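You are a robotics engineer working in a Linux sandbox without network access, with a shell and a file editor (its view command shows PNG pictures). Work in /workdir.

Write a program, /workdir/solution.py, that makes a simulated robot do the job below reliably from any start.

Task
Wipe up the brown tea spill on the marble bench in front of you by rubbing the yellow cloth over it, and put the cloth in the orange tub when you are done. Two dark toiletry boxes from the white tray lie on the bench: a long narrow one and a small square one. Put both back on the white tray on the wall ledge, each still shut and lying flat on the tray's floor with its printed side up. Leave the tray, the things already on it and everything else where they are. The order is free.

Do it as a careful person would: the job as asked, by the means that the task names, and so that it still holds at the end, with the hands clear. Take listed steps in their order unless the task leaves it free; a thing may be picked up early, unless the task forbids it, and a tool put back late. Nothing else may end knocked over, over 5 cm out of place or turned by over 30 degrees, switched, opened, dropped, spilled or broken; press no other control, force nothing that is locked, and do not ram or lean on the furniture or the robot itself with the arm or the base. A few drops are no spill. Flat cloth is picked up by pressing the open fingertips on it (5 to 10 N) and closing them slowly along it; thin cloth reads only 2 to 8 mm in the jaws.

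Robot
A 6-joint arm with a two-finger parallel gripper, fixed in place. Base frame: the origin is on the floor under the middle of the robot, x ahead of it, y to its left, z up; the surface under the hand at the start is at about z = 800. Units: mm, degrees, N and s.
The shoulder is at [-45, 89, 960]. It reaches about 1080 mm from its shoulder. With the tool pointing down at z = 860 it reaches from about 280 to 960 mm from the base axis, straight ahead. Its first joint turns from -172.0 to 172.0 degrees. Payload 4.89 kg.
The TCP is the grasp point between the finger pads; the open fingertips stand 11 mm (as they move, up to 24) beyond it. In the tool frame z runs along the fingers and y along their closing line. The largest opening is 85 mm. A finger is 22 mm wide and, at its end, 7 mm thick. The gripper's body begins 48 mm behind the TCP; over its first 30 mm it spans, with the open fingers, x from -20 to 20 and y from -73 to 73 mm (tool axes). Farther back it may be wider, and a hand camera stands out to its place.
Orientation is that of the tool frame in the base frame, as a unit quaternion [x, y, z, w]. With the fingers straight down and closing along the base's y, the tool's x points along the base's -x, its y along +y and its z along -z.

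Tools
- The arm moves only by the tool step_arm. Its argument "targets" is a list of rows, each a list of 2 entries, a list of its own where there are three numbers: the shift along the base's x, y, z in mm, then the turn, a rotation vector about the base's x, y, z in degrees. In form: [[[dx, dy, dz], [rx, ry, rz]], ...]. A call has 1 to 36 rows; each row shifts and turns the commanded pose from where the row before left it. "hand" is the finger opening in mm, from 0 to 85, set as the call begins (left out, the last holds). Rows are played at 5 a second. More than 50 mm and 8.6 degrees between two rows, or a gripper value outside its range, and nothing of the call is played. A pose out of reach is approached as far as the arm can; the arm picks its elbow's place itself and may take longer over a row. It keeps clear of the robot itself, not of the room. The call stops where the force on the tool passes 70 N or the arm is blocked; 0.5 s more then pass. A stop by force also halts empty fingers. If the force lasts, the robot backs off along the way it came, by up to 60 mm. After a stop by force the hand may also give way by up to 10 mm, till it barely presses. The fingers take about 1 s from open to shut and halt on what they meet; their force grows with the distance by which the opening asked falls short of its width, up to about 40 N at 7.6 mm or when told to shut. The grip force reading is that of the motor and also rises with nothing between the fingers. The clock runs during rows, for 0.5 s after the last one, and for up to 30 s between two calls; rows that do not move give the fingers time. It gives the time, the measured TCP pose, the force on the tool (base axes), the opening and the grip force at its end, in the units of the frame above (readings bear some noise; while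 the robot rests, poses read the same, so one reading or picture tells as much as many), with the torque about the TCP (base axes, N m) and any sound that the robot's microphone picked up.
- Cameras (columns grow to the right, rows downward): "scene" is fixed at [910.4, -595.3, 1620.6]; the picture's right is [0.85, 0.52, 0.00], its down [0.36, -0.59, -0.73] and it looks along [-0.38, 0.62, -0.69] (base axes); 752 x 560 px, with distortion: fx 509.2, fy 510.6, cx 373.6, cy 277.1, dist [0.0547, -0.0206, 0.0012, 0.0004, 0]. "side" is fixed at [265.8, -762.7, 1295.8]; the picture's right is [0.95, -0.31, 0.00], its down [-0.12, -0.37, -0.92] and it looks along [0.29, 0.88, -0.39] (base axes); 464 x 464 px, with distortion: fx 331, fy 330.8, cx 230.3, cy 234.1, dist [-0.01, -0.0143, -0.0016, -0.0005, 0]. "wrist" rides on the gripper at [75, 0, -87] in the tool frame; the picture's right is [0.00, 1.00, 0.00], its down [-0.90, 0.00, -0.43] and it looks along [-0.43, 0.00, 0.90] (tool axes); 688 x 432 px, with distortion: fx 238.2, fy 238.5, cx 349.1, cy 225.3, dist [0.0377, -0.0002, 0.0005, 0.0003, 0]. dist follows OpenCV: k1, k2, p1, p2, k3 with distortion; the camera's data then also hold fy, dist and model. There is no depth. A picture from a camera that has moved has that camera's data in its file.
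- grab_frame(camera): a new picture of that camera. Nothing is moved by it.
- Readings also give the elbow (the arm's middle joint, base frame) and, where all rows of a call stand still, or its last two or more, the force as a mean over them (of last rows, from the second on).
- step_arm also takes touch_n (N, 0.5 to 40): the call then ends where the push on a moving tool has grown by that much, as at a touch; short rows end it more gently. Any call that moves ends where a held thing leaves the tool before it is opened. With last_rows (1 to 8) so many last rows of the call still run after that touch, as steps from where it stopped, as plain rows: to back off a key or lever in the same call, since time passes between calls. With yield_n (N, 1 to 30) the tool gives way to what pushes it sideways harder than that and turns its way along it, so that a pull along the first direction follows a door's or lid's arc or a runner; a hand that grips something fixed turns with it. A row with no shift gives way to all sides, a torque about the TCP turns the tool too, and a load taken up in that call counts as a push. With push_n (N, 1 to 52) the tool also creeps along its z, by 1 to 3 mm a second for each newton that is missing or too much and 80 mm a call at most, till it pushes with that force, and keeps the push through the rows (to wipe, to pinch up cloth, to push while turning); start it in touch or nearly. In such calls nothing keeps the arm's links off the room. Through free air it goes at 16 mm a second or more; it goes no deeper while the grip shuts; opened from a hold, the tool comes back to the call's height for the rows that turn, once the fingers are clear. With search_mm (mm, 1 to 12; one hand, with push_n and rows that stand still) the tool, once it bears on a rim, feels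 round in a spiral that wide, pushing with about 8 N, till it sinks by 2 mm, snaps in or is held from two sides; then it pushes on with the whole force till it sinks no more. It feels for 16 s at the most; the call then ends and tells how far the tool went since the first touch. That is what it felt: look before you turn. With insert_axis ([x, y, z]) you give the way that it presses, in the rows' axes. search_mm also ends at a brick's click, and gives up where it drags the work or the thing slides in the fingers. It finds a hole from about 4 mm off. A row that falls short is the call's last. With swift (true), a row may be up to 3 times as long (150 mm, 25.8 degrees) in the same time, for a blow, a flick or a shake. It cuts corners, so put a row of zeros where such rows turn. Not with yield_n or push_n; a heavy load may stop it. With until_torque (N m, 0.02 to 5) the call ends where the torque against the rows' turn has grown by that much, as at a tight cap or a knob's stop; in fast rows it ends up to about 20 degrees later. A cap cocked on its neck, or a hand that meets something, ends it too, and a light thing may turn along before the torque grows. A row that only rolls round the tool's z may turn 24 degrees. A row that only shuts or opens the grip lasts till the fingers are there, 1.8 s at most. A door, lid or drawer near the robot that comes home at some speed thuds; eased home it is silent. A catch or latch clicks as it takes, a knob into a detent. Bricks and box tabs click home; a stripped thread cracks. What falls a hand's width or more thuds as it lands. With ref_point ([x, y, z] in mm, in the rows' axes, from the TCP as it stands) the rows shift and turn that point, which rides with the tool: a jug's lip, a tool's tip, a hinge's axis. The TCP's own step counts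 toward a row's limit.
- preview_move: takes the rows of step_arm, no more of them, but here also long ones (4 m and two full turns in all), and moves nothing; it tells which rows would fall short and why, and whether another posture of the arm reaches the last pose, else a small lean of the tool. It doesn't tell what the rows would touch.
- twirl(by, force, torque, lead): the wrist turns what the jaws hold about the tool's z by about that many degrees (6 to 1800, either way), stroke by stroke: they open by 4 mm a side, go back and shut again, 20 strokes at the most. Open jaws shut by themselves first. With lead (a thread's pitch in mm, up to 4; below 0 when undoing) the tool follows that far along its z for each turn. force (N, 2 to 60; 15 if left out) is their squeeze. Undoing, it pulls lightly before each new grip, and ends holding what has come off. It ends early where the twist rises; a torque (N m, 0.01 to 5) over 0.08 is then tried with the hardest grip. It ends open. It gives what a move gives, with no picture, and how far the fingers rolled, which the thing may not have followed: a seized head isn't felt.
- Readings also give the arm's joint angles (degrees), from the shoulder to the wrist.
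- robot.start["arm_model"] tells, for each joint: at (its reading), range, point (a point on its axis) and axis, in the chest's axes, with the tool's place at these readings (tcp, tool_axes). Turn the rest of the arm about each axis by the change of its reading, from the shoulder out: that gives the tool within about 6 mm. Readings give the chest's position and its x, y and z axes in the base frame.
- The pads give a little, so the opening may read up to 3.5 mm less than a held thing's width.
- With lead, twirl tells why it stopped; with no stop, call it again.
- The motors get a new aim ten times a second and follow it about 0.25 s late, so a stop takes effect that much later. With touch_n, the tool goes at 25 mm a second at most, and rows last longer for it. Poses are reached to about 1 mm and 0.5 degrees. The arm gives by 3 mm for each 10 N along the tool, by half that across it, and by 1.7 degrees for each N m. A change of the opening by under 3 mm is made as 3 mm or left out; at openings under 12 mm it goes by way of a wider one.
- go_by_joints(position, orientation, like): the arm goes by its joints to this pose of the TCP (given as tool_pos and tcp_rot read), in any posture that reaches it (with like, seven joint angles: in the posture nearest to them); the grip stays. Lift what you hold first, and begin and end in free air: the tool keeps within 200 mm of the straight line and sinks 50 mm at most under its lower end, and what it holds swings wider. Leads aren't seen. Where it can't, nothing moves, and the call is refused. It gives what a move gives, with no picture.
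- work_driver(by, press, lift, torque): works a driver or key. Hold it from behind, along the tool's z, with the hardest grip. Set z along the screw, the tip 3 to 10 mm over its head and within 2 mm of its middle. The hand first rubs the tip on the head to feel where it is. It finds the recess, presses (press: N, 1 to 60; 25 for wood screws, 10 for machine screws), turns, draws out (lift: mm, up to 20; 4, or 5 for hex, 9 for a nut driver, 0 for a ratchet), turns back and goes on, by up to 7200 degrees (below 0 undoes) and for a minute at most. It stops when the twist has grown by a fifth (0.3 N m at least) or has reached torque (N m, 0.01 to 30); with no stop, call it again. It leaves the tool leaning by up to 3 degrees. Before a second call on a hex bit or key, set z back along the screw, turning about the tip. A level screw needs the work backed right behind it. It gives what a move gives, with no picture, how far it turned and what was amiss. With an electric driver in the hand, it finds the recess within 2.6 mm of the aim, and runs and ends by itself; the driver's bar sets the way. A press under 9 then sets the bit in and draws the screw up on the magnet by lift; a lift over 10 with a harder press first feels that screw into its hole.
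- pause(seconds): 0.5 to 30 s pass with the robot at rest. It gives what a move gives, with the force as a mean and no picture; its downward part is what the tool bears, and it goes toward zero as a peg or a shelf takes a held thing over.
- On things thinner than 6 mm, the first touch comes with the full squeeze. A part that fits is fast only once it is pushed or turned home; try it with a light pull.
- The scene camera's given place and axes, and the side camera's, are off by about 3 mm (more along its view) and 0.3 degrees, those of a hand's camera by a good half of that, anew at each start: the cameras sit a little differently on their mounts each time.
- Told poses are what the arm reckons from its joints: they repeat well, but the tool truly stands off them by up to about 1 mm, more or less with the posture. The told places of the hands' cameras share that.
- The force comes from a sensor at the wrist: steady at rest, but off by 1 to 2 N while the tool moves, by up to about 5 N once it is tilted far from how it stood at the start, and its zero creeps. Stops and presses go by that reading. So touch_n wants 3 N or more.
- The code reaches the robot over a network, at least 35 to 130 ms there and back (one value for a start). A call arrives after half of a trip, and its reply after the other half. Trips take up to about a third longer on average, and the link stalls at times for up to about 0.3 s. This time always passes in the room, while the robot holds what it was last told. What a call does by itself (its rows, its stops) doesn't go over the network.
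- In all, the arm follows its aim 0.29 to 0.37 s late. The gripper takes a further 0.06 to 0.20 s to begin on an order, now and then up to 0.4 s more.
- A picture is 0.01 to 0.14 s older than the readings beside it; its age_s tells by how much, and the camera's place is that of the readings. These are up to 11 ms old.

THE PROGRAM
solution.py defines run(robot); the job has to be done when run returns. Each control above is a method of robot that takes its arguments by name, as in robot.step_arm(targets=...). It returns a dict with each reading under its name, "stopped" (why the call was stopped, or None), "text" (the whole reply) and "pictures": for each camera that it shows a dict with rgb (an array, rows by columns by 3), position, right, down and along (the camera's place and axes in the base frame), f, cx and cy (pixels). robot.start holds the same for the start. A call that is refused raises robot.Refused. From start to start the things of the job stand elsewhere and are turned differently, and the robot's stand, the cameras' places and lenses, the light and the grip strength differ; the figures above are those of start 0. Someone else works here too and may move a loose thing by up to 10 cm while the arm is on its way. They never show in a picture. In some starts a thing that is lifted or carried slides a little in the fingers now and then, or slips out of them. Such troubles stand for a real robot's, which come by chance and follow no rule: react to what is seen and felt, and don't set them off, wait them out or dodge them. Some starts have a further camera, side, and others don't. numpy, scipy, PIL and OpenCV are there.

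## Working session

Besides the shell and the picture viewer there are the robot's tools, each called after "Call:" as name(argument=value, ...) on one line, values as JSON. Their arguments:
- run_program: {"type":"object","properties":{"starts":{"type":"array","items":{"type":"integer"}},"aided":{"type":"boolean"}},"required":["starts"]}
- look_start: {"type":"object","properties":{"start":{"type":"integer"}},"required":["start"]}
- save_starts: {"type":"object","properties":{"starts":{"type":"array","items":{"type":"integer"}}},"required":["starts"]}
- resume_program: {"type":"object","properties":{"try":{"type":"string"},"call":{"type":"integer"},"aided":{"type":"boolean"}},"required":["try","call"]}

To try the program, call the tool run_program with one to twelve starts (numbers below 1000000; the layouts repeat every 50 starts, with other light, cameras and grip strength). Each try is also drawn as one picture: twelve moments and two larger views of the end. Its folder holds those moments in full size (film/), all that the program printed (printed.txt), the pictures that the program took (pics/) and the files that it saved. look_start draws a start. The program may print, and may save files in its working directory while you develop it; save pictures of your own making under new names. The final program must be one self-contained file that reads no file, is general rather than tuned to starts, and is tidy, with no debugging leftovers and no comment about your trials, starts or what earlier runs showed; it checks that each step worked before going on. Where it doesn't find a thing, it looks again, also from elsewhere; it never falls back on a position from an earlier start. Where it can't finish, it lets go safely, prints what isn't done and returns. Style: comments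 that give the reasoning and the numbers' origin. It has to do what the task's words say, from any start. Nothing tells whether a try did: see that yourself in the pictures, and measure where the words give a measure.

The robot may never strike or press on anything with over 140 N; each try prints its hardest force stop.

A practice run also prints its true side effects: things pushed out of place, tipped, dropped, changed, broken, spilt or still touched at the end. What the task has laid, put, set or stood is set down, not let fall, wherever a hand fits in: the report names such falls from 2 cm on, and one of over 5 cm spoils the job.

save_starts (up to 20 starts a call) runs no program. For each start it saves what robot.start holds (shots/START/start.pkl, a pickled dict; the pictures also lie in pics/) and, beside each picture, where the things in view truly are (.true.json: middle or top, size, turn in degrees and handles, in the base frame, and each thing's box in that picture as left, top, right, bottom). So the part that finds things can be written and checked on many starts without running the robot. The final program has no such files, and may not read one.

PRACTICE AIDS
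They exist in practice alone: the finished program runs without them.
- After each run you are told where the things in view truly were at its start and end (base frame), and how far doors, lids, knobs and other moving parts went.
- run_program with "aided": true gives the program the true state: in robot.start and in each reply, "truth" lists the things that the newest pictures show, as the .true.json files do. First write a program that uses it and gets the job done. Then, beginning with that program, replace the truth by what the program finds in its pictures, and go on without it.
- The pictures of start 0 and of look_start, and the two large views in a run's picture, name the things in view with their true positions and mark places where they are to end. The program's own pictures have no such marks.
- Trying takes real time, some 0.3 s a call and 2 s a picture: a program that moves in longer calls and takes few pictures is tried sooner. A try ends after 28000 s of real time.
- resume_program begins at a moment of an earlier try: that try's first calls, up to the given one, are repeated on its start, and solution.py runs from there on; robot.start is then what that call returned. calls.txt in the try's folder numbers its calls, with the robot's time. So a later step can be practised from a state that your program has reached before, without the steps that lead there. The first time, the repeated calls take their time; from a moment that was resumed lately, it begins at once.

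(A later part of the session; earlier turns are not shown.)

```bash
cd /workdir && cat src/25_find.py
```

```text
# ------------------------------------------------------------------------ finding things
#
# The colour limits lie between the materials' own (light, red, yellow) values:
# marble (1, 0, 0), tray (1, -.02, -.04), tea (.7, .07, .2), wood (.75, .25, .36),
# tub (.45, .58, .26), red cloth (.45, 1.4, -.16), yellow cloth (.7, 0, 3.5), boxes (.17, 0, 0).

def is_cloth(view):
    return (view.yellow > 1.6) & (np.abs(view.red) < .15) & (view.light > .2)


def is_tea(view):
    return ((view.yellow > .1) & (view.yellow < .34) & (view.red > .025) & (view.red < .14)
            & (view.light > .38))


def is_tub(view):
    return (view.red > .34) & (view.red < .95) & (view.yellow > .06) & (view.light > .16)


def is_tray(view):
    return (view.warmth < -.025) & (view.yellow > -.2) & (view.light > .55)


def is_marble(view):
    """Marble, also where a shadow darkens and warms it."""
    return (np.abs(view.yellow - .02) < .1) & (np.abs(view.red) < .05) & (view.light > .45)


def is_dark(view):
    """Black card. The lamp's sheen adds alike to it and to the marble, in squared values."""
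    value = view.rgb.max(-1)
    ground = cv2.morphologyEx(value, cv2.MORPH_CLOSE, np.ones((45, 45)))    # wider than a box
    return ((value < .4) | (ground ** 2 - value ** 2 > .7)) & (np.abs(view.red) < .2)


def is_thing(view):
    """Whatever is neither marble nor the white tray."""
    return (view.light < .36) | (np.abs(view.red) > .11) | (np.abs(view.yellow) > .25)


def find_cloth(views):
    """Place and size of the largest yellow patch, or None. The folded cloth is 15 mm thick."""
    grid = work_area(4)
    share, _ = vote(views, is_cloth, at_height(grid.xy, BENCH_Z + 15))
    for patch in grid.blobs(ndimage.binary_opening(share > .5), 3000):      # a fifth of its area
        place, size = grid.rectangle(patch)
        return Place(grid.xy[patch].mean(0), place.yaw), size
    return None


def cloth_covers(view, place, level, opening, least=.7):
    """Whether cloth that lies on this level shows under both fingertips of a pinch."""
    tips = at_height(place.to_base(outline((opening + 10, 40), 10)), level + 15)
    share, count = vote([view], is_cloth, tips)
    return share.sum() > least * count.sum()


def find_spill(views):
    """The points of the largest tea-coloured patch that has marble round it, or None.

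    The floor tiles are tea-coloured too, but only a patch at the bench's height has the same
    outline in views from different places. Patches under 15 cm2 are stains in the stone.
    """
    grid = work_area(3)
    points, patches = at_height(grid.xy, BENCH_Z), []
    for view in views:
        tea, marble = (vote([view], test, points)[0] > .5 for test in (is_tea, is_marble))
        for patch in grid.blobs(ndimage.binary_opening(tea, iterations=2), 1500):
            away = ndimage.distance_transform_edt(~patch) * grid.cell
            whole = min(away[[0, -1]].min(), away[:, [0, -1]].min()) > 20
            if whole and marble[(away > 10) & (away < 30)].mean() > .75:
                patches.append((view.position, tea & (away < 25)))       # with its thin tongues
    pairs = [((a & b).sum(), a | b) for (here, a), (there, b) in itertools.combinations(patches, 2)
             if np.linalg.norm(here - there) > 100 and (a & b).sum() > .6 * (a | b).sum()]
    return grid.xy[max(pairs, key=lambda pair: pair[0])[1]] if pairs else None


def room_on_bench(views, tub):
    """A function that gives the distance from all things but the cloth and the tub."""
    def is_other(view):
        ours = ndimage.binary_dilation(is_cloth(view) | is_tub(view), iterations=2)
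        return is_thing(view) & ~ours

    grid = work_area(4)
    taken = vote(views, is_other, at_height(grid.xy, BENCH_Z + 10))[0] > .6
    if tub is not None:
        taken &= np.abs(outside(tub.to_own(grid.xy), TUB)) > 25    # the shadow under its rim
    distance = ndimage.distance_transform_edt(~ndimage.binary_opening(taken, iterations=2))
    return lambda xy: grid.read(distance, xy) * grid.cell - 6      # what the trimming took off


def best_matches(grid, inner, outer, size, count, turn_step):
    """Places where a rectangle is best filled by the map inner and ringed by the map outer."""
    offsets = around((0, 0), np.ceil((np.hypot(*size[:2]) / 2 + 20) / grid.cell) * grid.cell,
                     grid.cell).xy[1:, 1:]
    yaws = np.arange(0, 90 if size[0] == size[1] else 180, turn_step)
    scores = []
    for yaw in yaws:
        away = outside(spin(offsets, -yaw), size)
        parts = ((inner, away < -2), (outer, (away > 3) & (away < 16)))
        scores.append(np.prod([cv2.filter2D(np.float32(image), -1, np.float32(part / part.sum()),
                                            borderType=cv2.BORDER_CONSTANT)
                               for image, part in parts], 0))
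    best, which = np.max(scores, 0), np.argmax(scores, 0)
    for _ in range(count):
        peak = np.unravel_index(best.argmax(), best.shape)
        if best[peak] < .25:                               # half filled times half ringed
            return
        yield Place(grid.xy[peak], yaws[which[peak]])
        best[np.linalg.norm(grid.xy - grid.xy[peak], axis=-1) < max(35, size[1] / 3)] = 0


def find_tub(views):
    """The tub's place and the middle of what stands in it (None if nothing does), or None."""
    grid = work_area(5)
    share, count = vote(views, is_tub, at_height(grid.xy, BENCH_Z + TUB[2]))
    for tub in best_matches(grid, np.where(count > 0, share, .3), 1 - share ** 2, TUB, 1, 3):
        depth = -outside(tub.to_own(grid.xy), TUB)
        if (share * (count > 0))[depth > 0].mean() > .45:  # bottle, cloth and arm may hide half
            other = np.maximum(.7 - share, 0) * ((depth > 30) & (count > 0))
            if other.sum() * grid.cell ** 2 < 200:         # mm2, far less than the bottle covers
                return tub, None
            return tub, np.average(grid.xy.reshape(-1, 2), 0, other.ravel())
    return None


def rim_score(views, poses, camera_error=np.zeros(3)):
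    """For rows of x, y and yaw: how much of a tray's rim shows there, up to 1.

    The rim is a thin bright line, and the tray is bluer than all that lies outside of it.
    """
    core = outline(TRAY[:2] - 2 * TRAY_CORNER, 10)
    normal = np.sign(core) * (np.abs(core) > TRAY[:2] / 2 - TRAY_CORNER - 1)
    normal /= np.linalg.norm(normal, axis=-1, keepdims=True)
    across = np.array([-6.5, -2, 2.5, 5])        # from its edge: inner slope, crest, twice outside
    probes = core + normal * (TRAY_CORNER + across)[:, None, None]
    points = at_height(spin(probes[:, None], poses[:, 2:]) + poses[:, None, :2],
                       BENCH_Z + TRAY[2] - 1)
    found = count = 0
    for view in views:
        pixels = view.project(points - camera_error @ view.axes)
        (inner, crest, outer, _), seen = view.read_pixels(view.light, pixels)
        tint = view.read_pixels(view.warmth, pixels)[0]
        ridge = crest - .75 * np.maximum(inner, outer) - .25 * np.minimum(inner, outer)
        step = (tint[3] - tint[0]) * (tint[0] < .02) * (inner > .35)
        # Scaled by the rim's own contrast, so that no stronger edge counts for more.
        found += ((np.tanh(ridge / .08) + np.tanh(step / .06)) / 2 * seen.all(0)).sum(1)
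        count += seen.all(0).sum(1)
    return found / np.maximum(count, len(core) * .4)


def fit_tray(views, guess, reach=24):
    """Slides the tray's outline onto its rim. Returns the place and its score."""
    best = np.array([*guess.xy, guess.yaw])
    for shift, angle, steps in ((reach, 6, reach // 4 * 2 + 1), (3, 2, 7), (1, .6, 5)):
        shifts = np.linspace(-shift, shift, steps)
        poses = best + list(itertools.product(shifts, shifts, np.linspace(-angle, angle, 5)))
        scores = rim_score(views, poses)
        best = poses[scores.argmax()]
    return Place(best[:2], best[2]), scores.max()


def find_tray(views, grid):
    """The tray's place, or None. Basin and bath have its colour; its rim tells it from them."""
    points = at_height(grid.xy, BENCH_Z + 10)
    share, count = vote(views, is_tray, points)
    blue = np.minimum(share * 1.5, 1)                      # a shadow hides the tint in some views
    unknown = np.where(count > 0, .6 * vote(views, is_thing, points)[0], .4)
    fits = [fit_tray(views, guess) for guess in
            best_matches(grid, np.maximum(blue, unknown), 1 - blue, TRAY, 6, 6)]
    place, score = max(fits, key=lambda fit: fit[1], default=(None, 0))
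    DEBUG('tray', [round(f[1], 2) for f in fits])
    return place if score > .45 else None                  # about half of the rim


def tray_in_place(view, tray):
    """Whether the rim shows where it was, and about as well as anywhere within 10 cm.

    A tray slid along its length still matches with its sides, but loses about .15 an end.
    """
    here, nearby = (fit_tray([view], tray, reach)[1] for reach in (4, 100))
    return here > max(.4, nearby - .13)


def calibrate_camera(views, tray):
    """How far the hand camera sits off its told place, along its own axes.

    That error turns with the hand, so only the right one makes views from several sides
    agree on where the tray's rim is. It is given as about 2 mm, so the fit is drawn gently
    towards none, and a result of over 9 mm is not believed.
    """
    def misfit(change):
        pose = np.array([[*tray.xy, tray.yaw]]) + change[:3] * (1, 1, .3)
        return (change[3:] ** 2).sum() / 3000 - rim_score(views, pose, change[3:])[0]

    change = np.zeros(6)
    for spread in (3, -2, 1):
        change = optimize.minimize(misfit, change, method='Nelder-Mead', options={
            'initial_simplex': change + spread * np.eye(7, 6), 'xatol': .1, 'maxfev': 300}).x
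    return change[3:] if np.linalg.norm(change[3:]) < 9 else np.zeros(3)


def room_on_tray(views, tray, lifted=None):
    """A function that gives the distance from the things on the tray, in its own frame.

    A thing covers its spot at the floor and a little above it; what it only hides from one
    camera is not covered at both heights. A Box that is about to be lifted frees its spot.
    """
    grid = Grid(-TRAY[:2] / 2 - 40, TRAY[:2] / 2 + 40, 2)
    xy = tray.to_base(grid.xy)
    points = np.stack([at_height(xy, TRAY_FLOOR_Z + height) for height in (2, 14)])
    taken, unseen = False, True
    for view in views:
        thing, seen = view.read(is_thing(view), points)
        taken, unseen = taken | ((thing > .5) & seen).all(0), unseen & ~seen.all(0)
    taken = (taken | unseen) & (outside(grid.xy, TRAY, TRAY_CORNER) < -8)
    if lifted is not None:
        taken &= lifted.distance(xy) > 2
    taken = ndimage.binary_opening(taken, iterations=3)     # slivers under 14 mm are shadows
    distance = ndimage.distance_transform_edt(~taken) * grid.cell if taken.any() else taken + 200.
    return lambda own: grid.read(distance, own) - 1


@dataclass
class Box:
    """A box in space; size runs along its own axes."""
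    middle: np.ndarray
    axes: np.ndarray
    size: np.ndarray

    @property
    def yaw(self):
        return np.degrees(np.arctan2(self.axes[1, 0], self.axes[0, 0]))

    def to_base(self, own):
        return self.middle + own @ self.axes.T

    def corners(self):
        return self.to_base(corners(self.size))

    def distance(self, points):
        """How far points lie outside of it, seen from above."""
        return outside(Place(self.middle[:2], self.yaw).to_own(points), self.size)

    def moved(self, change):
        """Shifted (mm) and turned (degrees) along its own axes."""
        turned = Rotation.from_rotvec(change[3:], degrees=True).as_matrix()
        return Box(self.to_base(change[:3]), self.axes @ turned, self.size)

    def contour(self, eye):
        """Own points along the edges that bound its silhouette, and the edges' directions."""
        own_eye = (eye - self.middle) @ self.axes
        points, ways = [], []
        for along, sign_a, sign_b in itertools.product(range(3), (-1, 1), (-1, 1)):
            a, b = (along + 1) % 3, (along + 2) % 3
            if (sign_a * own_eye[a] > self.size[a] / 2) != (sign_b * own_eye[b] > self.size[b] / 2):
                count = int(2 * np.sqrt(self.size[along]))
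                edge = np.zeros((count, 3))
                edge[:, along] = np.linspace(-.85, .85, count)         # corners are blurred
                edge[:, a], edge[:, b] = sign_a, sign_b
                points.append(edge * self.size / 2)
                ways.append(np.tile(np.eye(3)[along], (count, 1)))
        return np.vstack(points), np.vstack(ways)


def contour_matches(view, box, reach):
    """Looks across the box's contour, up to reach mm, for the step from dark to light.

    Returns own points, outward normals and matched pixels, and whether each step is a clear one.
    """
    own, ways = box.contour(view.position)
    pixels = view.project(box.to_base(own))
    normals = (view.project(box.to_base(own + ways)) - pixels)[:, ::-1] * (1, -1)
    normals /= np.linalg.norm(normals, axis=1, keepdims=True) + 1e-9
    normals *= np.sign(((pixels - pixels.mean(0)) * normals).sum(1, keepdims=True))
    span = np.clip(reach * view.camera['f'] / np.linalg.norm(box.middle - view.position), 2.5, 40)
    # Quarter-pixel samples, with 6 to spare at either end for the blur of an edge.
    steps = np.arange(-span - 1.5, span + 1.6, .25)
    level, seen = view.read_pixels(np.sqrt(view.rgb.max(-1)),
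                                   pixels[:, None] + steps[:, None] * normals[:, None])
    rise = ndimage.gaussian_filter1d(level, 4, axis=1, order=1, mode='nearest')[:, 6:-6] * 10
    rise *= seen[:, :-12] & seen[:, 12:] & (level[:, :-12] < .92)        # the inner side is dark
    peak = (rise * (1 - .3 * (steps[6:-6] / span) ** 2)).argmax(1)       # nearer is likelier
    keep = seen[:, len(steps) // 2 - 8:len(steps) // 2 + 8].all(1)
    matched = pixels + steps[6:-6][peak, None] * normals
    return own[keep], normals[keep], matched[keep], (rise.max(1) > .1)[keep]


def fit_box(views, guess, slack, reaches=(12, 7, 4, 3)):
    """Fits a box to its silhouettes. slack: how far each of its shifts and turns may be off.

    Returns the box and the shares of its ends and of its sides that then lie on a clear edge.
    """
    slack = np.asarray(slack, float)

    def misses(box, matches):
        return np.concatenate([((view.project(box.to_base(own)) - matched) * normals).sum(1)[clear]
                               for view, (own, normals, matched, clear) in zip(views, matches)])

    change = np.zeros(6)
    for reach in reaches:
        matches = [contour_matches(view, guess.moved(change), reach) for view in views]
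        change = optimize.least_squares(
            lambda c, m=matches: np.append(misses(guess.moved(c), m), c / slack),
            change, loss='soft_l1', f_scale=.7, x_scale=slack, max_nfev=15).x
    box = guess.moved(change)
    pixel_per_mm = max(v.camera['f'] / np.linalg.norm(box.middle - v.position) for v in views)
    hit = np.abs(misses(box, matches)) < max(1.2, 1.5 * pixel_per_mm)    # blur, or pose error
    own, _, _, clear = (np.concatenate(column) for column in zip(*matches))
    at_end = np.abs(own[:, 0]) == box.size[0] / 2
    return box, [hit[part[clear]].sum() / max(part.sum(), 8) for part in (at_end, ~at_end)]


def box_guesses(views, size, grid, allowed, count):
    """Boxes lying on the bench's level wherever a dark patch has about the right shape."""
    share, seen = vote(views, is_dark, at_height(grid.xy, BENCH_Z + size[2] * .7))
    inner = np.where(seen > 0, np.minimum(share * 1.3, 1), .3) * allowed(grid.xy)
    turn_step = 1000 // size[0]                            # shifts its ends by about 9 mm
    return [Box(at_height(place.xy, BENCH_Z + size[2] / 2), turn('z', place.yaw), size)
            for place in best_matches(grid, inner, 1 - share, size, count, turn_step)]


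def shows_print(views, box):
    """Whether the upper face bears light lettering; the other faces are plain."""
    face = Grid(-box.size[:2] / 2 + 5, box.size[:2] / 2 - 5, 1)
    areas = []
    for view in views:
        light, seen = view.read(view.light, box.to_base(at_height(face.xy, box.size[2] / 2)))
        ground = ndimage.grey_opening(light, (17, 17))      # wider than the emblem
        areas.append(((light - ground > .1) & (ground < .3) & seen).sum())
    DEBUG('print', areas)
    return max(areas) > 30                                  # mm2; the emblem alone has about 100


def skyline(views, middle):
    """Points on the upper edges of all that stands round middle, glass included.

    The views are laid over one another at one height after the other; their fine detail
    agrees only at the height where it really is.
    """
    grid, heights = around(middle, 250, 2.), BENCH_Z + np.arange(-4, 180, 4.)
    details = [np.log(view.light + .1) for view in views]
    points, scores = [], []
    for z in heights:
        total = squares = count = np.float32(0)
        for view, detail in zip(views, details):
            level, seen = view.read(detail, at_height(grid.xy, z))
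            seen = cv2.erode(np.float32(seen), np.ones((9, 9)))
            fine = cv2.GaussianBlur(level, (0, 0), .8) - cv2.GaussianBlur(level, (0, 0), 2.5)
            fine *= seen / np.sqrt(cv2.GaussianBlur(fine ** 2, (0, 0), 3) + .012 ** 2)   # grain
            total, squares, count = total + fine, squares + fine ** 2, count + seen
        agreement = cv2.GaussianBlur((total ** 2 - squares) / np.maximum(count * (count - 1), 6),
                                     (0, 0), 2.5)
        sure = (agreement > .36) & (outside(grid.xy - middle[:2], (480, 480)) < 0)    # 3+ views
        points.append(at_height(grid.xy[sure], z))
        scores.append(agreement[sure])
    points, scores = np.vstack(points), np.concatenate(scores)
    # An edge also meets others by chance, but less well than it meets itself.
    beaten = 0
    for view in views:
        pixels = view.project(points).round().astype(int)
        _, ray = np.unique(pixels[:, 0] * 4096 + pixels[:, 1], return_inverse=True)
        best = np.zeros(len(points))
        np.maximum.at(best, ray, scores)
        beaten = beaten + (scores < best[ray] - .03) * view.read(view.light, points)[1]
    points = points[beaten == 0]
    # A real edge gives a dense line of points; lone ones are chance.
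    return points[KDTree(points).query_ball_point(points, 14, return_length=True) > 30]
```

```bash
cd /workdir && cat src/30_arm.py src/40_plan.py; cat dev.py mk.sh
```

```text
# ------------------------------------------------------------------------------- the arm

LEAST_BEND = 18.       # a straighter elbow gains under 10 mm of reach, and moves badly
EASY_BEND = 30.        # leaves some 30 mm of reach to spare for turning the hand on the way
MOST_BEND = 158.       # the elbow's range ends at 164 degrees
MOST_TWIST = 150.      # keeps the last joint well inside its range


def tip_length(opening):
    """How far the fingertips stand beyond the TCP: they swing from 11 mm (open) to 24 (shut)."""
    return float(np.interp(opening, [19, 40, 53, 68, 85], [24, 22.3, 20, 16.5, 11]))


def hand_points(opening):
    """Points on the outside of the hand, in the tool frame (given sizes, and its pictures)."""
    half, tip = opening / 2, tip_length(opening)
    levels = [((-11, 0, 11), (half + 7,), tip),             # fingertips
              ((-11, 11), (half + 8,), tip - 18),
              ((-14, 14), (half + 22,), tip - 38),          # last finger links
              ((-20, 20), (64 + opening / 9,), -50),        # knuckles
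              ((-20, 20), (64 + opening / 9,), -78),
              ((-55,), (0, 45), -85),                       # block opposite the camera
              ((65, 90), (0, 45), -80),                     # camera
              ((102,), (0, 45), -108),
              ((-38, 38), (0, 38), -140)]                   # flange
    return np.unique([(x, side * y, z) for xs, ys, z in levels
                      for x in xs for y in ys for side in (-1, 1)], axis=0)


def finger_parts(opening):
    """Corner points of the parts of the hand that its own camera sees, in the tool frame."""
    half, tip = opening / 2, tip_length(opening)
    pad = [(12, half - 1, tip + 1), (12, half + 8, tip + 1),
           (12, half - 1, tip - 40), (12, half + 13, tip - 40)]
    link = [(14, half - 1, tip - 38), (19, half - 2, tip - 46), (15, half + 26, tip - 36),
            (20, 10, -62), (20, 75, -62)]
    palm = [(20, 0, -47), (20, 25, -47), (38, 0, -85), (38, 40, -85)]
    return [np.vstack([np.array(part) * (face, side, 1) for face in (-1, 1)])
            for part in (pad, link, palm) for side in (-1, 1)]


class Arm:
    """Moves the robot, keeps its newest readings and knows its reach."""

    def __init__(self, robot):
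        self.robot = robot
        self.camera_error = np.zeros(3)      # of the hand camera's place, along its own axes
        self._note(robot.start)
        model = robot.start['arm_model']
        chest = np.array(robot.start['chest position'])
        point, axis = np.array(model['point']), np.array(model['axis'])

        def link(a, b):
            return np.linalg.norm(np.cross(point[b] - point[a], axis[1]))

        self.shoulder = chest + point[0]
        self.upper_arm, self.forearm = link(1, 3), link(3, 4)
        self.side_step = (point[5] - point[0]) @ axis[1]
        self.wrist_step = (point[5] - point[6]) @ axis[5]
        self.hand_length = (np.array(model['tcp']) - point[5]) @ axis[6]

    def _note(self, reply):
        self.pos = np.array(reply['tool_pos'], float)
        self.axes = Rotation.from_quat(reply['tcp_rot']).as_matrix()
        self.elbow = np.array(reply['elbow'], float)
        self.opening, self.squeeze = reply['width'], reply['finger_force']
        self.stopped = reply['stopped']

    def posture(self, pos, axes):
        """Elbow bend, last joint's angle and the places of elbow and wrist, for many poses.

        Three of the joints are parallel, so this has a closed form. Bend 0 is out of reach.
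        """
        along = axes[..., 2]
        knuckle = pos - self.hand_length * along
        out = knuckle - self.shoulder
        radius = np.maximum(np.hypot(out[..., 0], out[..., 1]), self.side_step)
        swing = np.arctan2(out[..., 1], out[..., 0]) - np.arcsin(self.side_step / radius)
        side = np.stack([-np.sin(swing), np.cos(swing), 0 * swing], -1)
        back = np.cross(side, along)
        back /= np.linalg.norm(back, axis=-1, keepdims=True)
        corner = knuckle + self.wrist_step * back
        wrist = corner - self.side_step * side
        span = np.linalg.norm(wrist - self.shoulder, axis=-1, keepdims=True)
        line = (wrist - self.shoulder) / span
        a, b = self.upper_arm, self.forearm
        bend = np.arccos(np.clip((span[..., 0] ** 2 - a * a - b * b) / (2 * a * b), -1, 1))
        foot = (span ** 2 + a * a - b * b) / (2 * span)
        rise = np.sqrt(np.maximum(a * a - foot ** 2, 0))
        elbow = self.shoulder + foot * line + rise * np.cross(line, side)
        twist = np.arctan2(-(back * axes[..., 1]).sum(-1), (back * axes[..., 0]).sum(-1))
        return np.degrees(bend), np.degrees(twist), np.stack([elbow, wrist, corner, knuckle], -2)

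    def play(self, rows, **options):
        """Plays rows of (shift, turn), 36 to a call. False if they were cut short."""
        options = {name: float(value) for name, value in options.items()}
        for first in range(0, len(rows), 36):
            targets = [[[float(v) for v in part] for part in row] for row in rows[first:first + 36]]
            self._note(self.robot.step_arm(targets=targets, **options))
            if self.stopped:
                return False
        return True

    def stay(self, rows, **options):
        return self.play([(np.zeros(3), np.zeros(3))] * rows, **options)

    def angles(self, axes=None):
        """Heading, lean and roll, as attitude() takes them."""
        axes = self.axes if axes is None else axes
        heading, roll, pitch = Rotation.from_matrix(axes @ turn('y', 180)).as_euler('ZXY', True)
        return np.array([heading, -pitch, roll])

    def bearing(self, pos):
        """The first joint's angle with the tool pointing down at pos."""
        x, y = np.asarray(pos)[:2] - self.shoulder[:2]
        return np.degrees(np.arctan2(y, x) - np.arcsin(min(1, self.side_step / np.hypot(x, y))))

    def facing(self, place):
        """Tool axes that point down and shut along a place's own x, the camera on the near side."""
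        bearing = self.bearing(place.xy)
        return attitude(bearing + wrap(place.yaw + 90 - bearing, 180))

    def move(self, pos, axes=None, step=40., **options):
        """Goes along a straight line, step mm to a row. False if the move was cut short.

        The heading is counted from the arm's own bearing, so that the hand turns the way
        round that the last joint's range allows.
        """
        start, end = self.angles(), self.angles(axes)
        for angles, where in ((start, self.pos), (end, pos)):
            angles[0] = self.bearing(where) + wrap(angles[0] - self.bearing(where))
        shift = np.asarray(pos, float) - self.pos
        count = int(np.ceil(max(np.linalg.norm(shift) / step,
                                np.linalg.norm(end - start) / 7, 1)))   # a row allows 8.6 degrees
        way = Rotation.from_matrix([attitude(*a) for a in np.linspace(start, end, count + 1)])
        turns = (way[1:] * way[:-1].inv()).as_rotvec(degrees=True)
        return self.play([(shift / count, t) for t in turns], **options)

    def go(self, pos, axes=None, **options):
        """A move through free air, which has to arrive; the arm may still lag by a few mm."""
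        if not self.move(pos, axes, **options) or np.linalg.norm(self.pos - pos) > 10:
            raise Trouble(f'a move did not arrive ({self.stopped or "out of reach"})')

    def reachable(self, pos, axes):
        """The nearest point at the height of pos where the arm is neither stretched nor folded."""
        pos = np.array(pos, float)
        outward = at_height(pos - self.shoulder, 0) / np.linalg.norm((pos - self.shoulder)[:2])
        for _ in range(50):
            bend = self.posture(pos, np.stack([axes, attitude()]))[0]
            if bend.min() > EASY_BEND and bend.max() < MOST_BEND:
                break
            pos += outward * (-10 if bend.min() <= EASY_BEND else 5)
        return pos

    def look(self, camera='wrist'):
        """A new picture, in which the robot's own parts are marked as hiding what is behind."""
        picture = self.robot.grab_frame(camera=camera)['pictures'][camera]
        covers = [self.pos + part @ self.axes.T for part in finger_parts(self.opening)]
        if camera != 'wrist':
            # The links, from the foot to the flange, are up to 120 mm thick.
            joints = [self.shoulder - 200 * UP, self.shoulder,
                      *self.posture(self.pos, self.axes)[2], self.pos - 120 * self.axes[:, 2]]
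            links = [*zip(joints, joints[1:]), (self.shoulder + self.elbow - joints[2], self.elbow)]
            covers += [(np.array(link)[:, None] + corners(120)).reshape(-1, 3) for link in links]
            return View(picture, covers)
        view = View(picture, covers)
        view.position += self.camera_error @ view.axes
        return view


# ------------------------------------------------------------------------------ planning

APPROACH_GAP = 20.     # the jaws open this much wider than a box to take it
RELEASE_GAP = 10.      # and this much to let it go
TIP_GAP = 1.5          # fingertips stay above what a box lies on by about the arm's pose error

# Leaning lengthens the reach; past 30 degrees the camera would come too low. Rolling does so
# too, but a box then meets the tray with one edge first, so it costs more.
LEANS = (0, 10, 20, 30)
ROLLS = (0, -7, 7, -14, 14)
WORST_COST = 40.       # what about 2 mm of clearance costs


@dataclass
class Laying:
    """Where on the tray a box is to lie (own x along the hand's heading), and the hand's roll."""
    cost: float
    place: Place
    roll: float


def grip_offset(size, lean):
    """The middle of a properly gripped box, in the tool frame."""
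    tip_height = TIP_GAP + 11 * np.sin(np.radians(abs(lean)))      # a finger is 22 mm wide
    return tip_length(size[1]) * UP + attitude(0, lean).T @ UP * (size[2] / 2 - tip_height)


def shortfall(room, wanted):
    """Cost of having less room than wanted: 0 at wanted, 1 at half of it, steep towards none."""
    return np.maximum(wanted / np.maximum(room, 1e-3) - 1, 0) ** 2


def bare_way(room, start, end):
    """The point by way of which a hanging cloth, 80 mm in radius, passes over the fewest things."""
    stops = around((start + end) / 2, 250, 25).xy.reshape(-1, 2)
    cost = sum((np.maximum(80 - room(np.linspace(xy, stops, 30)), 0).mean(0) + 20)
               * np.linalg.norm(stops - xy, axis=1) for xy in (start, end))
    return stops[cost.argmin()]


def wall_x(tray):
    """The wall can be no nearer than the tray's far edge."""
    return tray.to_base(outline(TRAY - 2 * TRAY_CORNER, 300))[:, 0].max() + TRAY_CORNER


def free_spots(arm, size, tray, room):
    """Rows of own x, y, turn and clearance for every way in which a box fits on the tray.

    room(points) is the distance from the things on the tray, in the tray's own frame.
    """
    spots = np.array(list(itertools.product(     # as far out as a box's middle can lie
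        np.arange(-102, 103, 6.), np.arange(-56, 57, 4.), np.arange(-180, 180, 7.5))))
    # Turned farther than this, the hand would have its camera at the wall.
    spots = spots[np.abs(wrap(spots[:, 2] + tray.yaw - arm.bearing(tray.xy))) <= 125]
    for spacing in (200, 14):                # the corners alone rule out most
        edge = spin(outline(size, spacing)[None], spots[:, 2:3]) + spots[:, None, :2]
        gap = np.minimum(room(edge), -outside(edge, TRAY_FLOOR, 15)).min(1)
        spots = np.column_stack([spots[:, :3], gap])[gap > 3]      # errors of camera and arm
    return spots


def layings(arm, size, tray, room, spots, lean):
    """Rows of cost, own x, y, turn and roll for the spots that the hand gets to, best first."""
    best = np.column_stack([np.full(len(spots), np.inf), spots[:, :3], np.zeros(len(spots))])
    if not len(spots):
        return best
    middle = at_height(tray.to_base(spots[:, :2]), TRAY_FLOOR_Z + size[2] / 2)
    heading = turn('z', spots[:, 2:3] + tray.yaw)
    hand = hand_points(size[1] + RELEASE_GAP)
    for roll in ROLLS:
        axes = heading @ attitude(0, lean, roll)
        pos = middle - axes @ grip_offset(size, lean)
        bend = arm.posture(pos + 40 * UP, axes)[0]                       # it comes from above
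        ok = np.flatnonzero(bend > LEAST_BEND)
        points = pos[ok, None] + hand @ axes[ok].transpose(0, 2, 1)
        own, height = tray.to_own(points), points[..., 2] - BENCH_Z
        free = np.minimum.reduce([np.maximum(room(own), height - 30),    # toiletries are lower
                                  np.maximum(4 - outside(own, TRAY_FLOOR, 15), height - TRAY[2]),
                                  wall_x(tray) - points[..., 0]]).min(1)
        # The clearances wanted are four to five times the error of a laying.
        cost = (shortfall(spots[ok, 3], 16) + shortfall(free, 12)
                + shortfall(bend[ok] - LEAST_BEND, 16) + (lean / 30) ** 2 + abs(roll) / 7)
        better = cost < best[ok, 0]
        best[ok[better], 0], best[ok[better], 4] = cost[better], roll
    best = best[best[:, 0] < WORST_COST]
    return best[np.argsort(best[:, 0], kind='stable')]


def plan_layings(arm, size, tray, room, next_size=None):
    """For each lean, the best laying of a box that also leaves a good one for the next box."""
    later = np.zeros((0, 5))
    if next_size is not None:
        spots = free_spots(arm, next_size, tray, room)
        spots = spots[::len(spots) // 4000 + 1]                             # a sample will do
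        later = np.vstack([layings(arm, next_size, tray, room, spots, lean) for lean in (10, 30)])
        fingers = outline((22, next_size[1] + RELEASE_GAP + 14), 100)       # each is 7 mm thick
        shape = np.vstack([outline(next_size, 27), fingers])
        taken = spin(shape[None], later[:, 3:4]) + later[:, None, 1:3]
    spots, plans = free_spots(arm, size, tray, room), {}
    for lean in LEANS:
        for cost, x, y, angle, roll in layings(arm, size, tray, room, spots, lean)[:150]:
            place = Place(np.array([x, y]), angle)
            if len(later):
                gap = outside(place.to_own(taken), size).min(1)
                cost += min(2 * WORST_COST, (later[:, 0] + shortfall(gap, 18)).min())
            if lean not in plans or cost < plans[lean].cost:
                plans[lean] = Laying(cost, place, roll)
    return plans


def laying_pose(tray, laying, hold):
    """The tool's pose for setting down a box; hold is that box in the tool frame."""
    axes = turn('z', tray.yaw + laying.place.yaw) @ turn('x', laying.roll) @ hold.axes.T
    middle = at_height(tray.to_base(laying.place.xy), TRAY_FLOOR_Z + hold.size[2] / 2)
    return middle - axes @ hold.middle, axes


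def grip_pose(box, quarter, lean, roll):
    """The tool's pose for gripping a box, headed so many quarter turns from its own x."""
    axes = attitude(box.yaw + 90 * quarter, lean, roll)
    raised = (box.size[1] + APPROACH_GAP + 14) / 2 * np.sin(np.radians(abs(roll)))
    return box.middle + raised * UP - axes @ grip_offset(box.size, lean), axes


def plan_grip(arm, box, obstacles, plans):
    """Quarter, lean and roll of a grip that suits a laying and keeps clear of the obstacles."""
    best, choice = np.inf, None
    hand = hand_points(box.size[1] + APPROACH_GAP)
    tall = obstacles[:, 2] > box.middle[2] + 30
    quarters = range(0, 4, 1 if box.size[0] == box.size[1] else 2)
    for quarter, lean, roll in itertools.product(quarters, plans, ROLLS):
        pos, axes = grip_pose(box, quarter, lean, roll)
        bend, twist, joints = arm.posture(np.stack([pos, pos + 40 * UP]), axes)
        if bend.min() < LEAST_BEND or bend.max() > MOST_BEND or np.abs(twist).max() > MOST_TWIST:
            continue
        wrist = (joints[0, 1:, None] + corners((70, 70, 120))).reshape(-1, 3)      # the housings
        away = np.vstack([pos + hand @ axes.T, wrist])[:, None] - obstacles
        away[..., 2] = np.maximum(away[..., 2], 0)         # an obstacle reaches down to the bench
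        room = np.linalg.norm(away, axis=-1).min(0)
        # Brushing something low is a small matter, since the way down is guarded by touch.
        cost = (plans[lean].cost + shortfall(room[tall].min(initial=100) + 3, 25)
                + shortfall(room[~tall].min(initial=100) + 8, 18) + abs(roll) + abs(twist[0]) / 400)
        DEBUG('grip', quarter, lean, round(room[tall].min(initial=100)), round(room[~tall].min(initial=100)), round(cost, 2)) if roll == 0 else 0
        if cost < best:
            best, choice = cost, (quarter, lean, roll)
    if choice is None:
        raise Trouble('it cannot be both gripped and laid down within reach')
    return choice


import cv2,numpy as np,json,pickle
def load(s): return pickle.load(open(f'shots/{s}/start.pkl','rb'))
def truth(s):
    T={}
    for c in ['scene','wrist','side']:
        try:
            for t in json.load(open(f'shots/{s}/pics/000_{c}.true.json'))['things']: T[t['name']]=t
        except FileNotFoundError: pass
    return T
def loadpic(png):
    p=json.load(open(png[:-4]+'.json'))
    p={k:(np.array(v) if isinstance(v,list) else v) for k,v in p.items()}
    p['rgb']=cv2.imread(png)[:,:,::-1].copy()
    return p
def project(p,P):
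    d=np.asarray(P,float)-p['position']
    z=d@p['along'];z=np.where(z>1,z,np.nan)
    x=d@p['right']/z;y=d@p['down']/z
    k1,k2,p1,p2,k3=p['dist'];r=x*x+y*y
    g=1+k1*r+k2*r*r+k3*r**3
    return np.stack([p['cx']+p['f']*(x*g+2*p1*x*y+p2*(r+2*x*x)),p['cy']+p['fy']*(y*g+p1*(r+2*y*y)+2*p2*x*y)],-1)
def ortho(p,x0,x1,y0,y1,z,res=1.0,grid=0):
    X,Y=np.meshgrid(np.arange(x0,x1,res),np.arange(y1,y0,-res))
    uv=np.nan_to_num(project(p,np.stack([X,Y,np.full_like(X,z)],-1)),nan=-9).astype(np.float32)
    im=cv2.remap(p['rgb'],uv[...,0],uv[...,1],cv2.INTER_CUBIC)[:,:,::-1].copy()
    if grid:
        for x in range(int(np.ceil(x0/grid))*grid,int(x1),grid):
            c=int((x-x0)/res);cv2.line(im,(c,0),(c,im.shape[0]),(0,160,160),1);cv2.putText(im,str(x),(c+2,12),0,0.4,(0,255,255))
        for y in range(int(np.ceil(y0/grid))*grid,int(y1),grid):
            c=int((y1-y)/res);cv2.line(im,(0,c),(im.shape[1],c),(0,160,160),1);cv2.putText(im,str(y),(2,c-2),0,0.4,(0,255,255))
    return im
class FakeArm:
    def __init__(s,p,w=85):
        C=np.array([p['right'],p['down'],p['along']]).T
        M=np.array([[0,1,0],[-.9025,0,-.4307],[-.4307,0,.9025]]).T
        s.axes=C@M.T;s.pos=p['position']-s.axes@[75,0,-87];s.opening=w
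def view(png,w=85):
    import lib
    p=loadpic(png);a=FakeArm(p,w);return lib.View(p,[a.pos+q@a.axes.T for q in lib.finger_parts(w)] if 'wrist' in png else [])
def show(v,mask=True):
    im=np.clip(v.rgb[:,:,::-1]*170,0,255).astype(np.uint8).copy()
    if mask: im[v.usable==0,2]=np.maximum(im[v.usable==0,2],110)
    return im
def survey(R):
    import glob
    fs=sorted(glob.glob(R+'/pics/*.png'));fs=[f for f in fs if '/000_' not in f][:5]
    return [view(f) for f in fs],fs
#!/bin/bash
# lib.py: with debug hooks; final.py: without
(cat src/10_head.py; echo 'def DEBUG(*a):
    pass

'; cat $(ls src/*.py | tail -n +2)) > lib.py
cat src/*.py | grep -v 'DEBUG(' > final.py
cat lib.py devtail.py > dbg.py
python chk.py
```

```bash
cd /workdir && ls runs | tail -40; cat rep.sh; cat devtail.py
```

```text
010_start26
010_start27
010_start28
010_start29
011_start50
011_start52
011_start59
011_start62
012_start53
012_start59
012_start66
013_start51
013_start54
013_start57
014_start51
014_start54
015_start51
015_start54
016_start51
016_start54
017_start51
017_start54
017_start57
018_start101
018_start104
018_start107
019_start113
019_start114
019_start121
019_start124
020_start30
020_start31
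020_start32
020_start33
020_start34
020_start35
020_start36
020_start37
020_start38
020_start39
#!/bin/bash
for R in "$@"; do echo -n "${R#runs/} "; grep -E '^(!|# (plan|in hand|touch|approach|tray at))' $R/log.txt | sed -E 's/Laying.cost=([0-9]*\.[0-9])[0-9e-]*,.*roll=(.*)\.0\)/c\1 r\2/; s/# touch (.*)/T\1 |/; s/# tray at.*\) ([0-9.]+) .*/t\1/; s/# (plan|in hand|approach)//; s/\b0\./\./g' | tr -s ' \n' ' '; echo; done


np.set_printoptions(precision=1, suppress=True, legacy='1.25')
Box.tilt = property(lambda s: np.degrees(np.arccos(np.clip(s.axes[2, 2], -1, 1))))
_n = [0]
def _log(s): open('log.txt', 'a').write(s.replace('array', '') + '\n')
def DEBUG(*a):
    if a[0] == 'skyline':
        _n[0] += 1; np.save(f'sky{_n[0]}.npy', a[1]); return
    _log('# ' + ' '.join(map(str, a)))
_print = print
def print(*a):
    _log('! ' + ' '.join(map(str, a))); _print(' '.join(map(str, a))[:150])
class Spy:
    def __init__(s, robot):
        s.r = robot; s.start = robot.start; s.Refused = robot.Refused
    def step_arm(s, **k):
        r = s.r.step_arm(**k); n = len(k.pop('targets'))
        extra = [l for l in r['text'].split('\n') if 'sound' in l or 'heard' in l]
        _log(f"{n} {k} -> {r['t']} {r['tool_pos']} {r['contact_force']} w{r['width']} f{r['finger_force']} b{r['joint angles'][3]:.0f} {(r['stopped'] or '')[:90]} {extra or ''}")
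        return r
    def grab_frame(s, **k):
        _log(f"look {k['camera']}")
        return s.r.grab_frame(**k)
_run = run
def run(robot): _run(Spy(robot))
```

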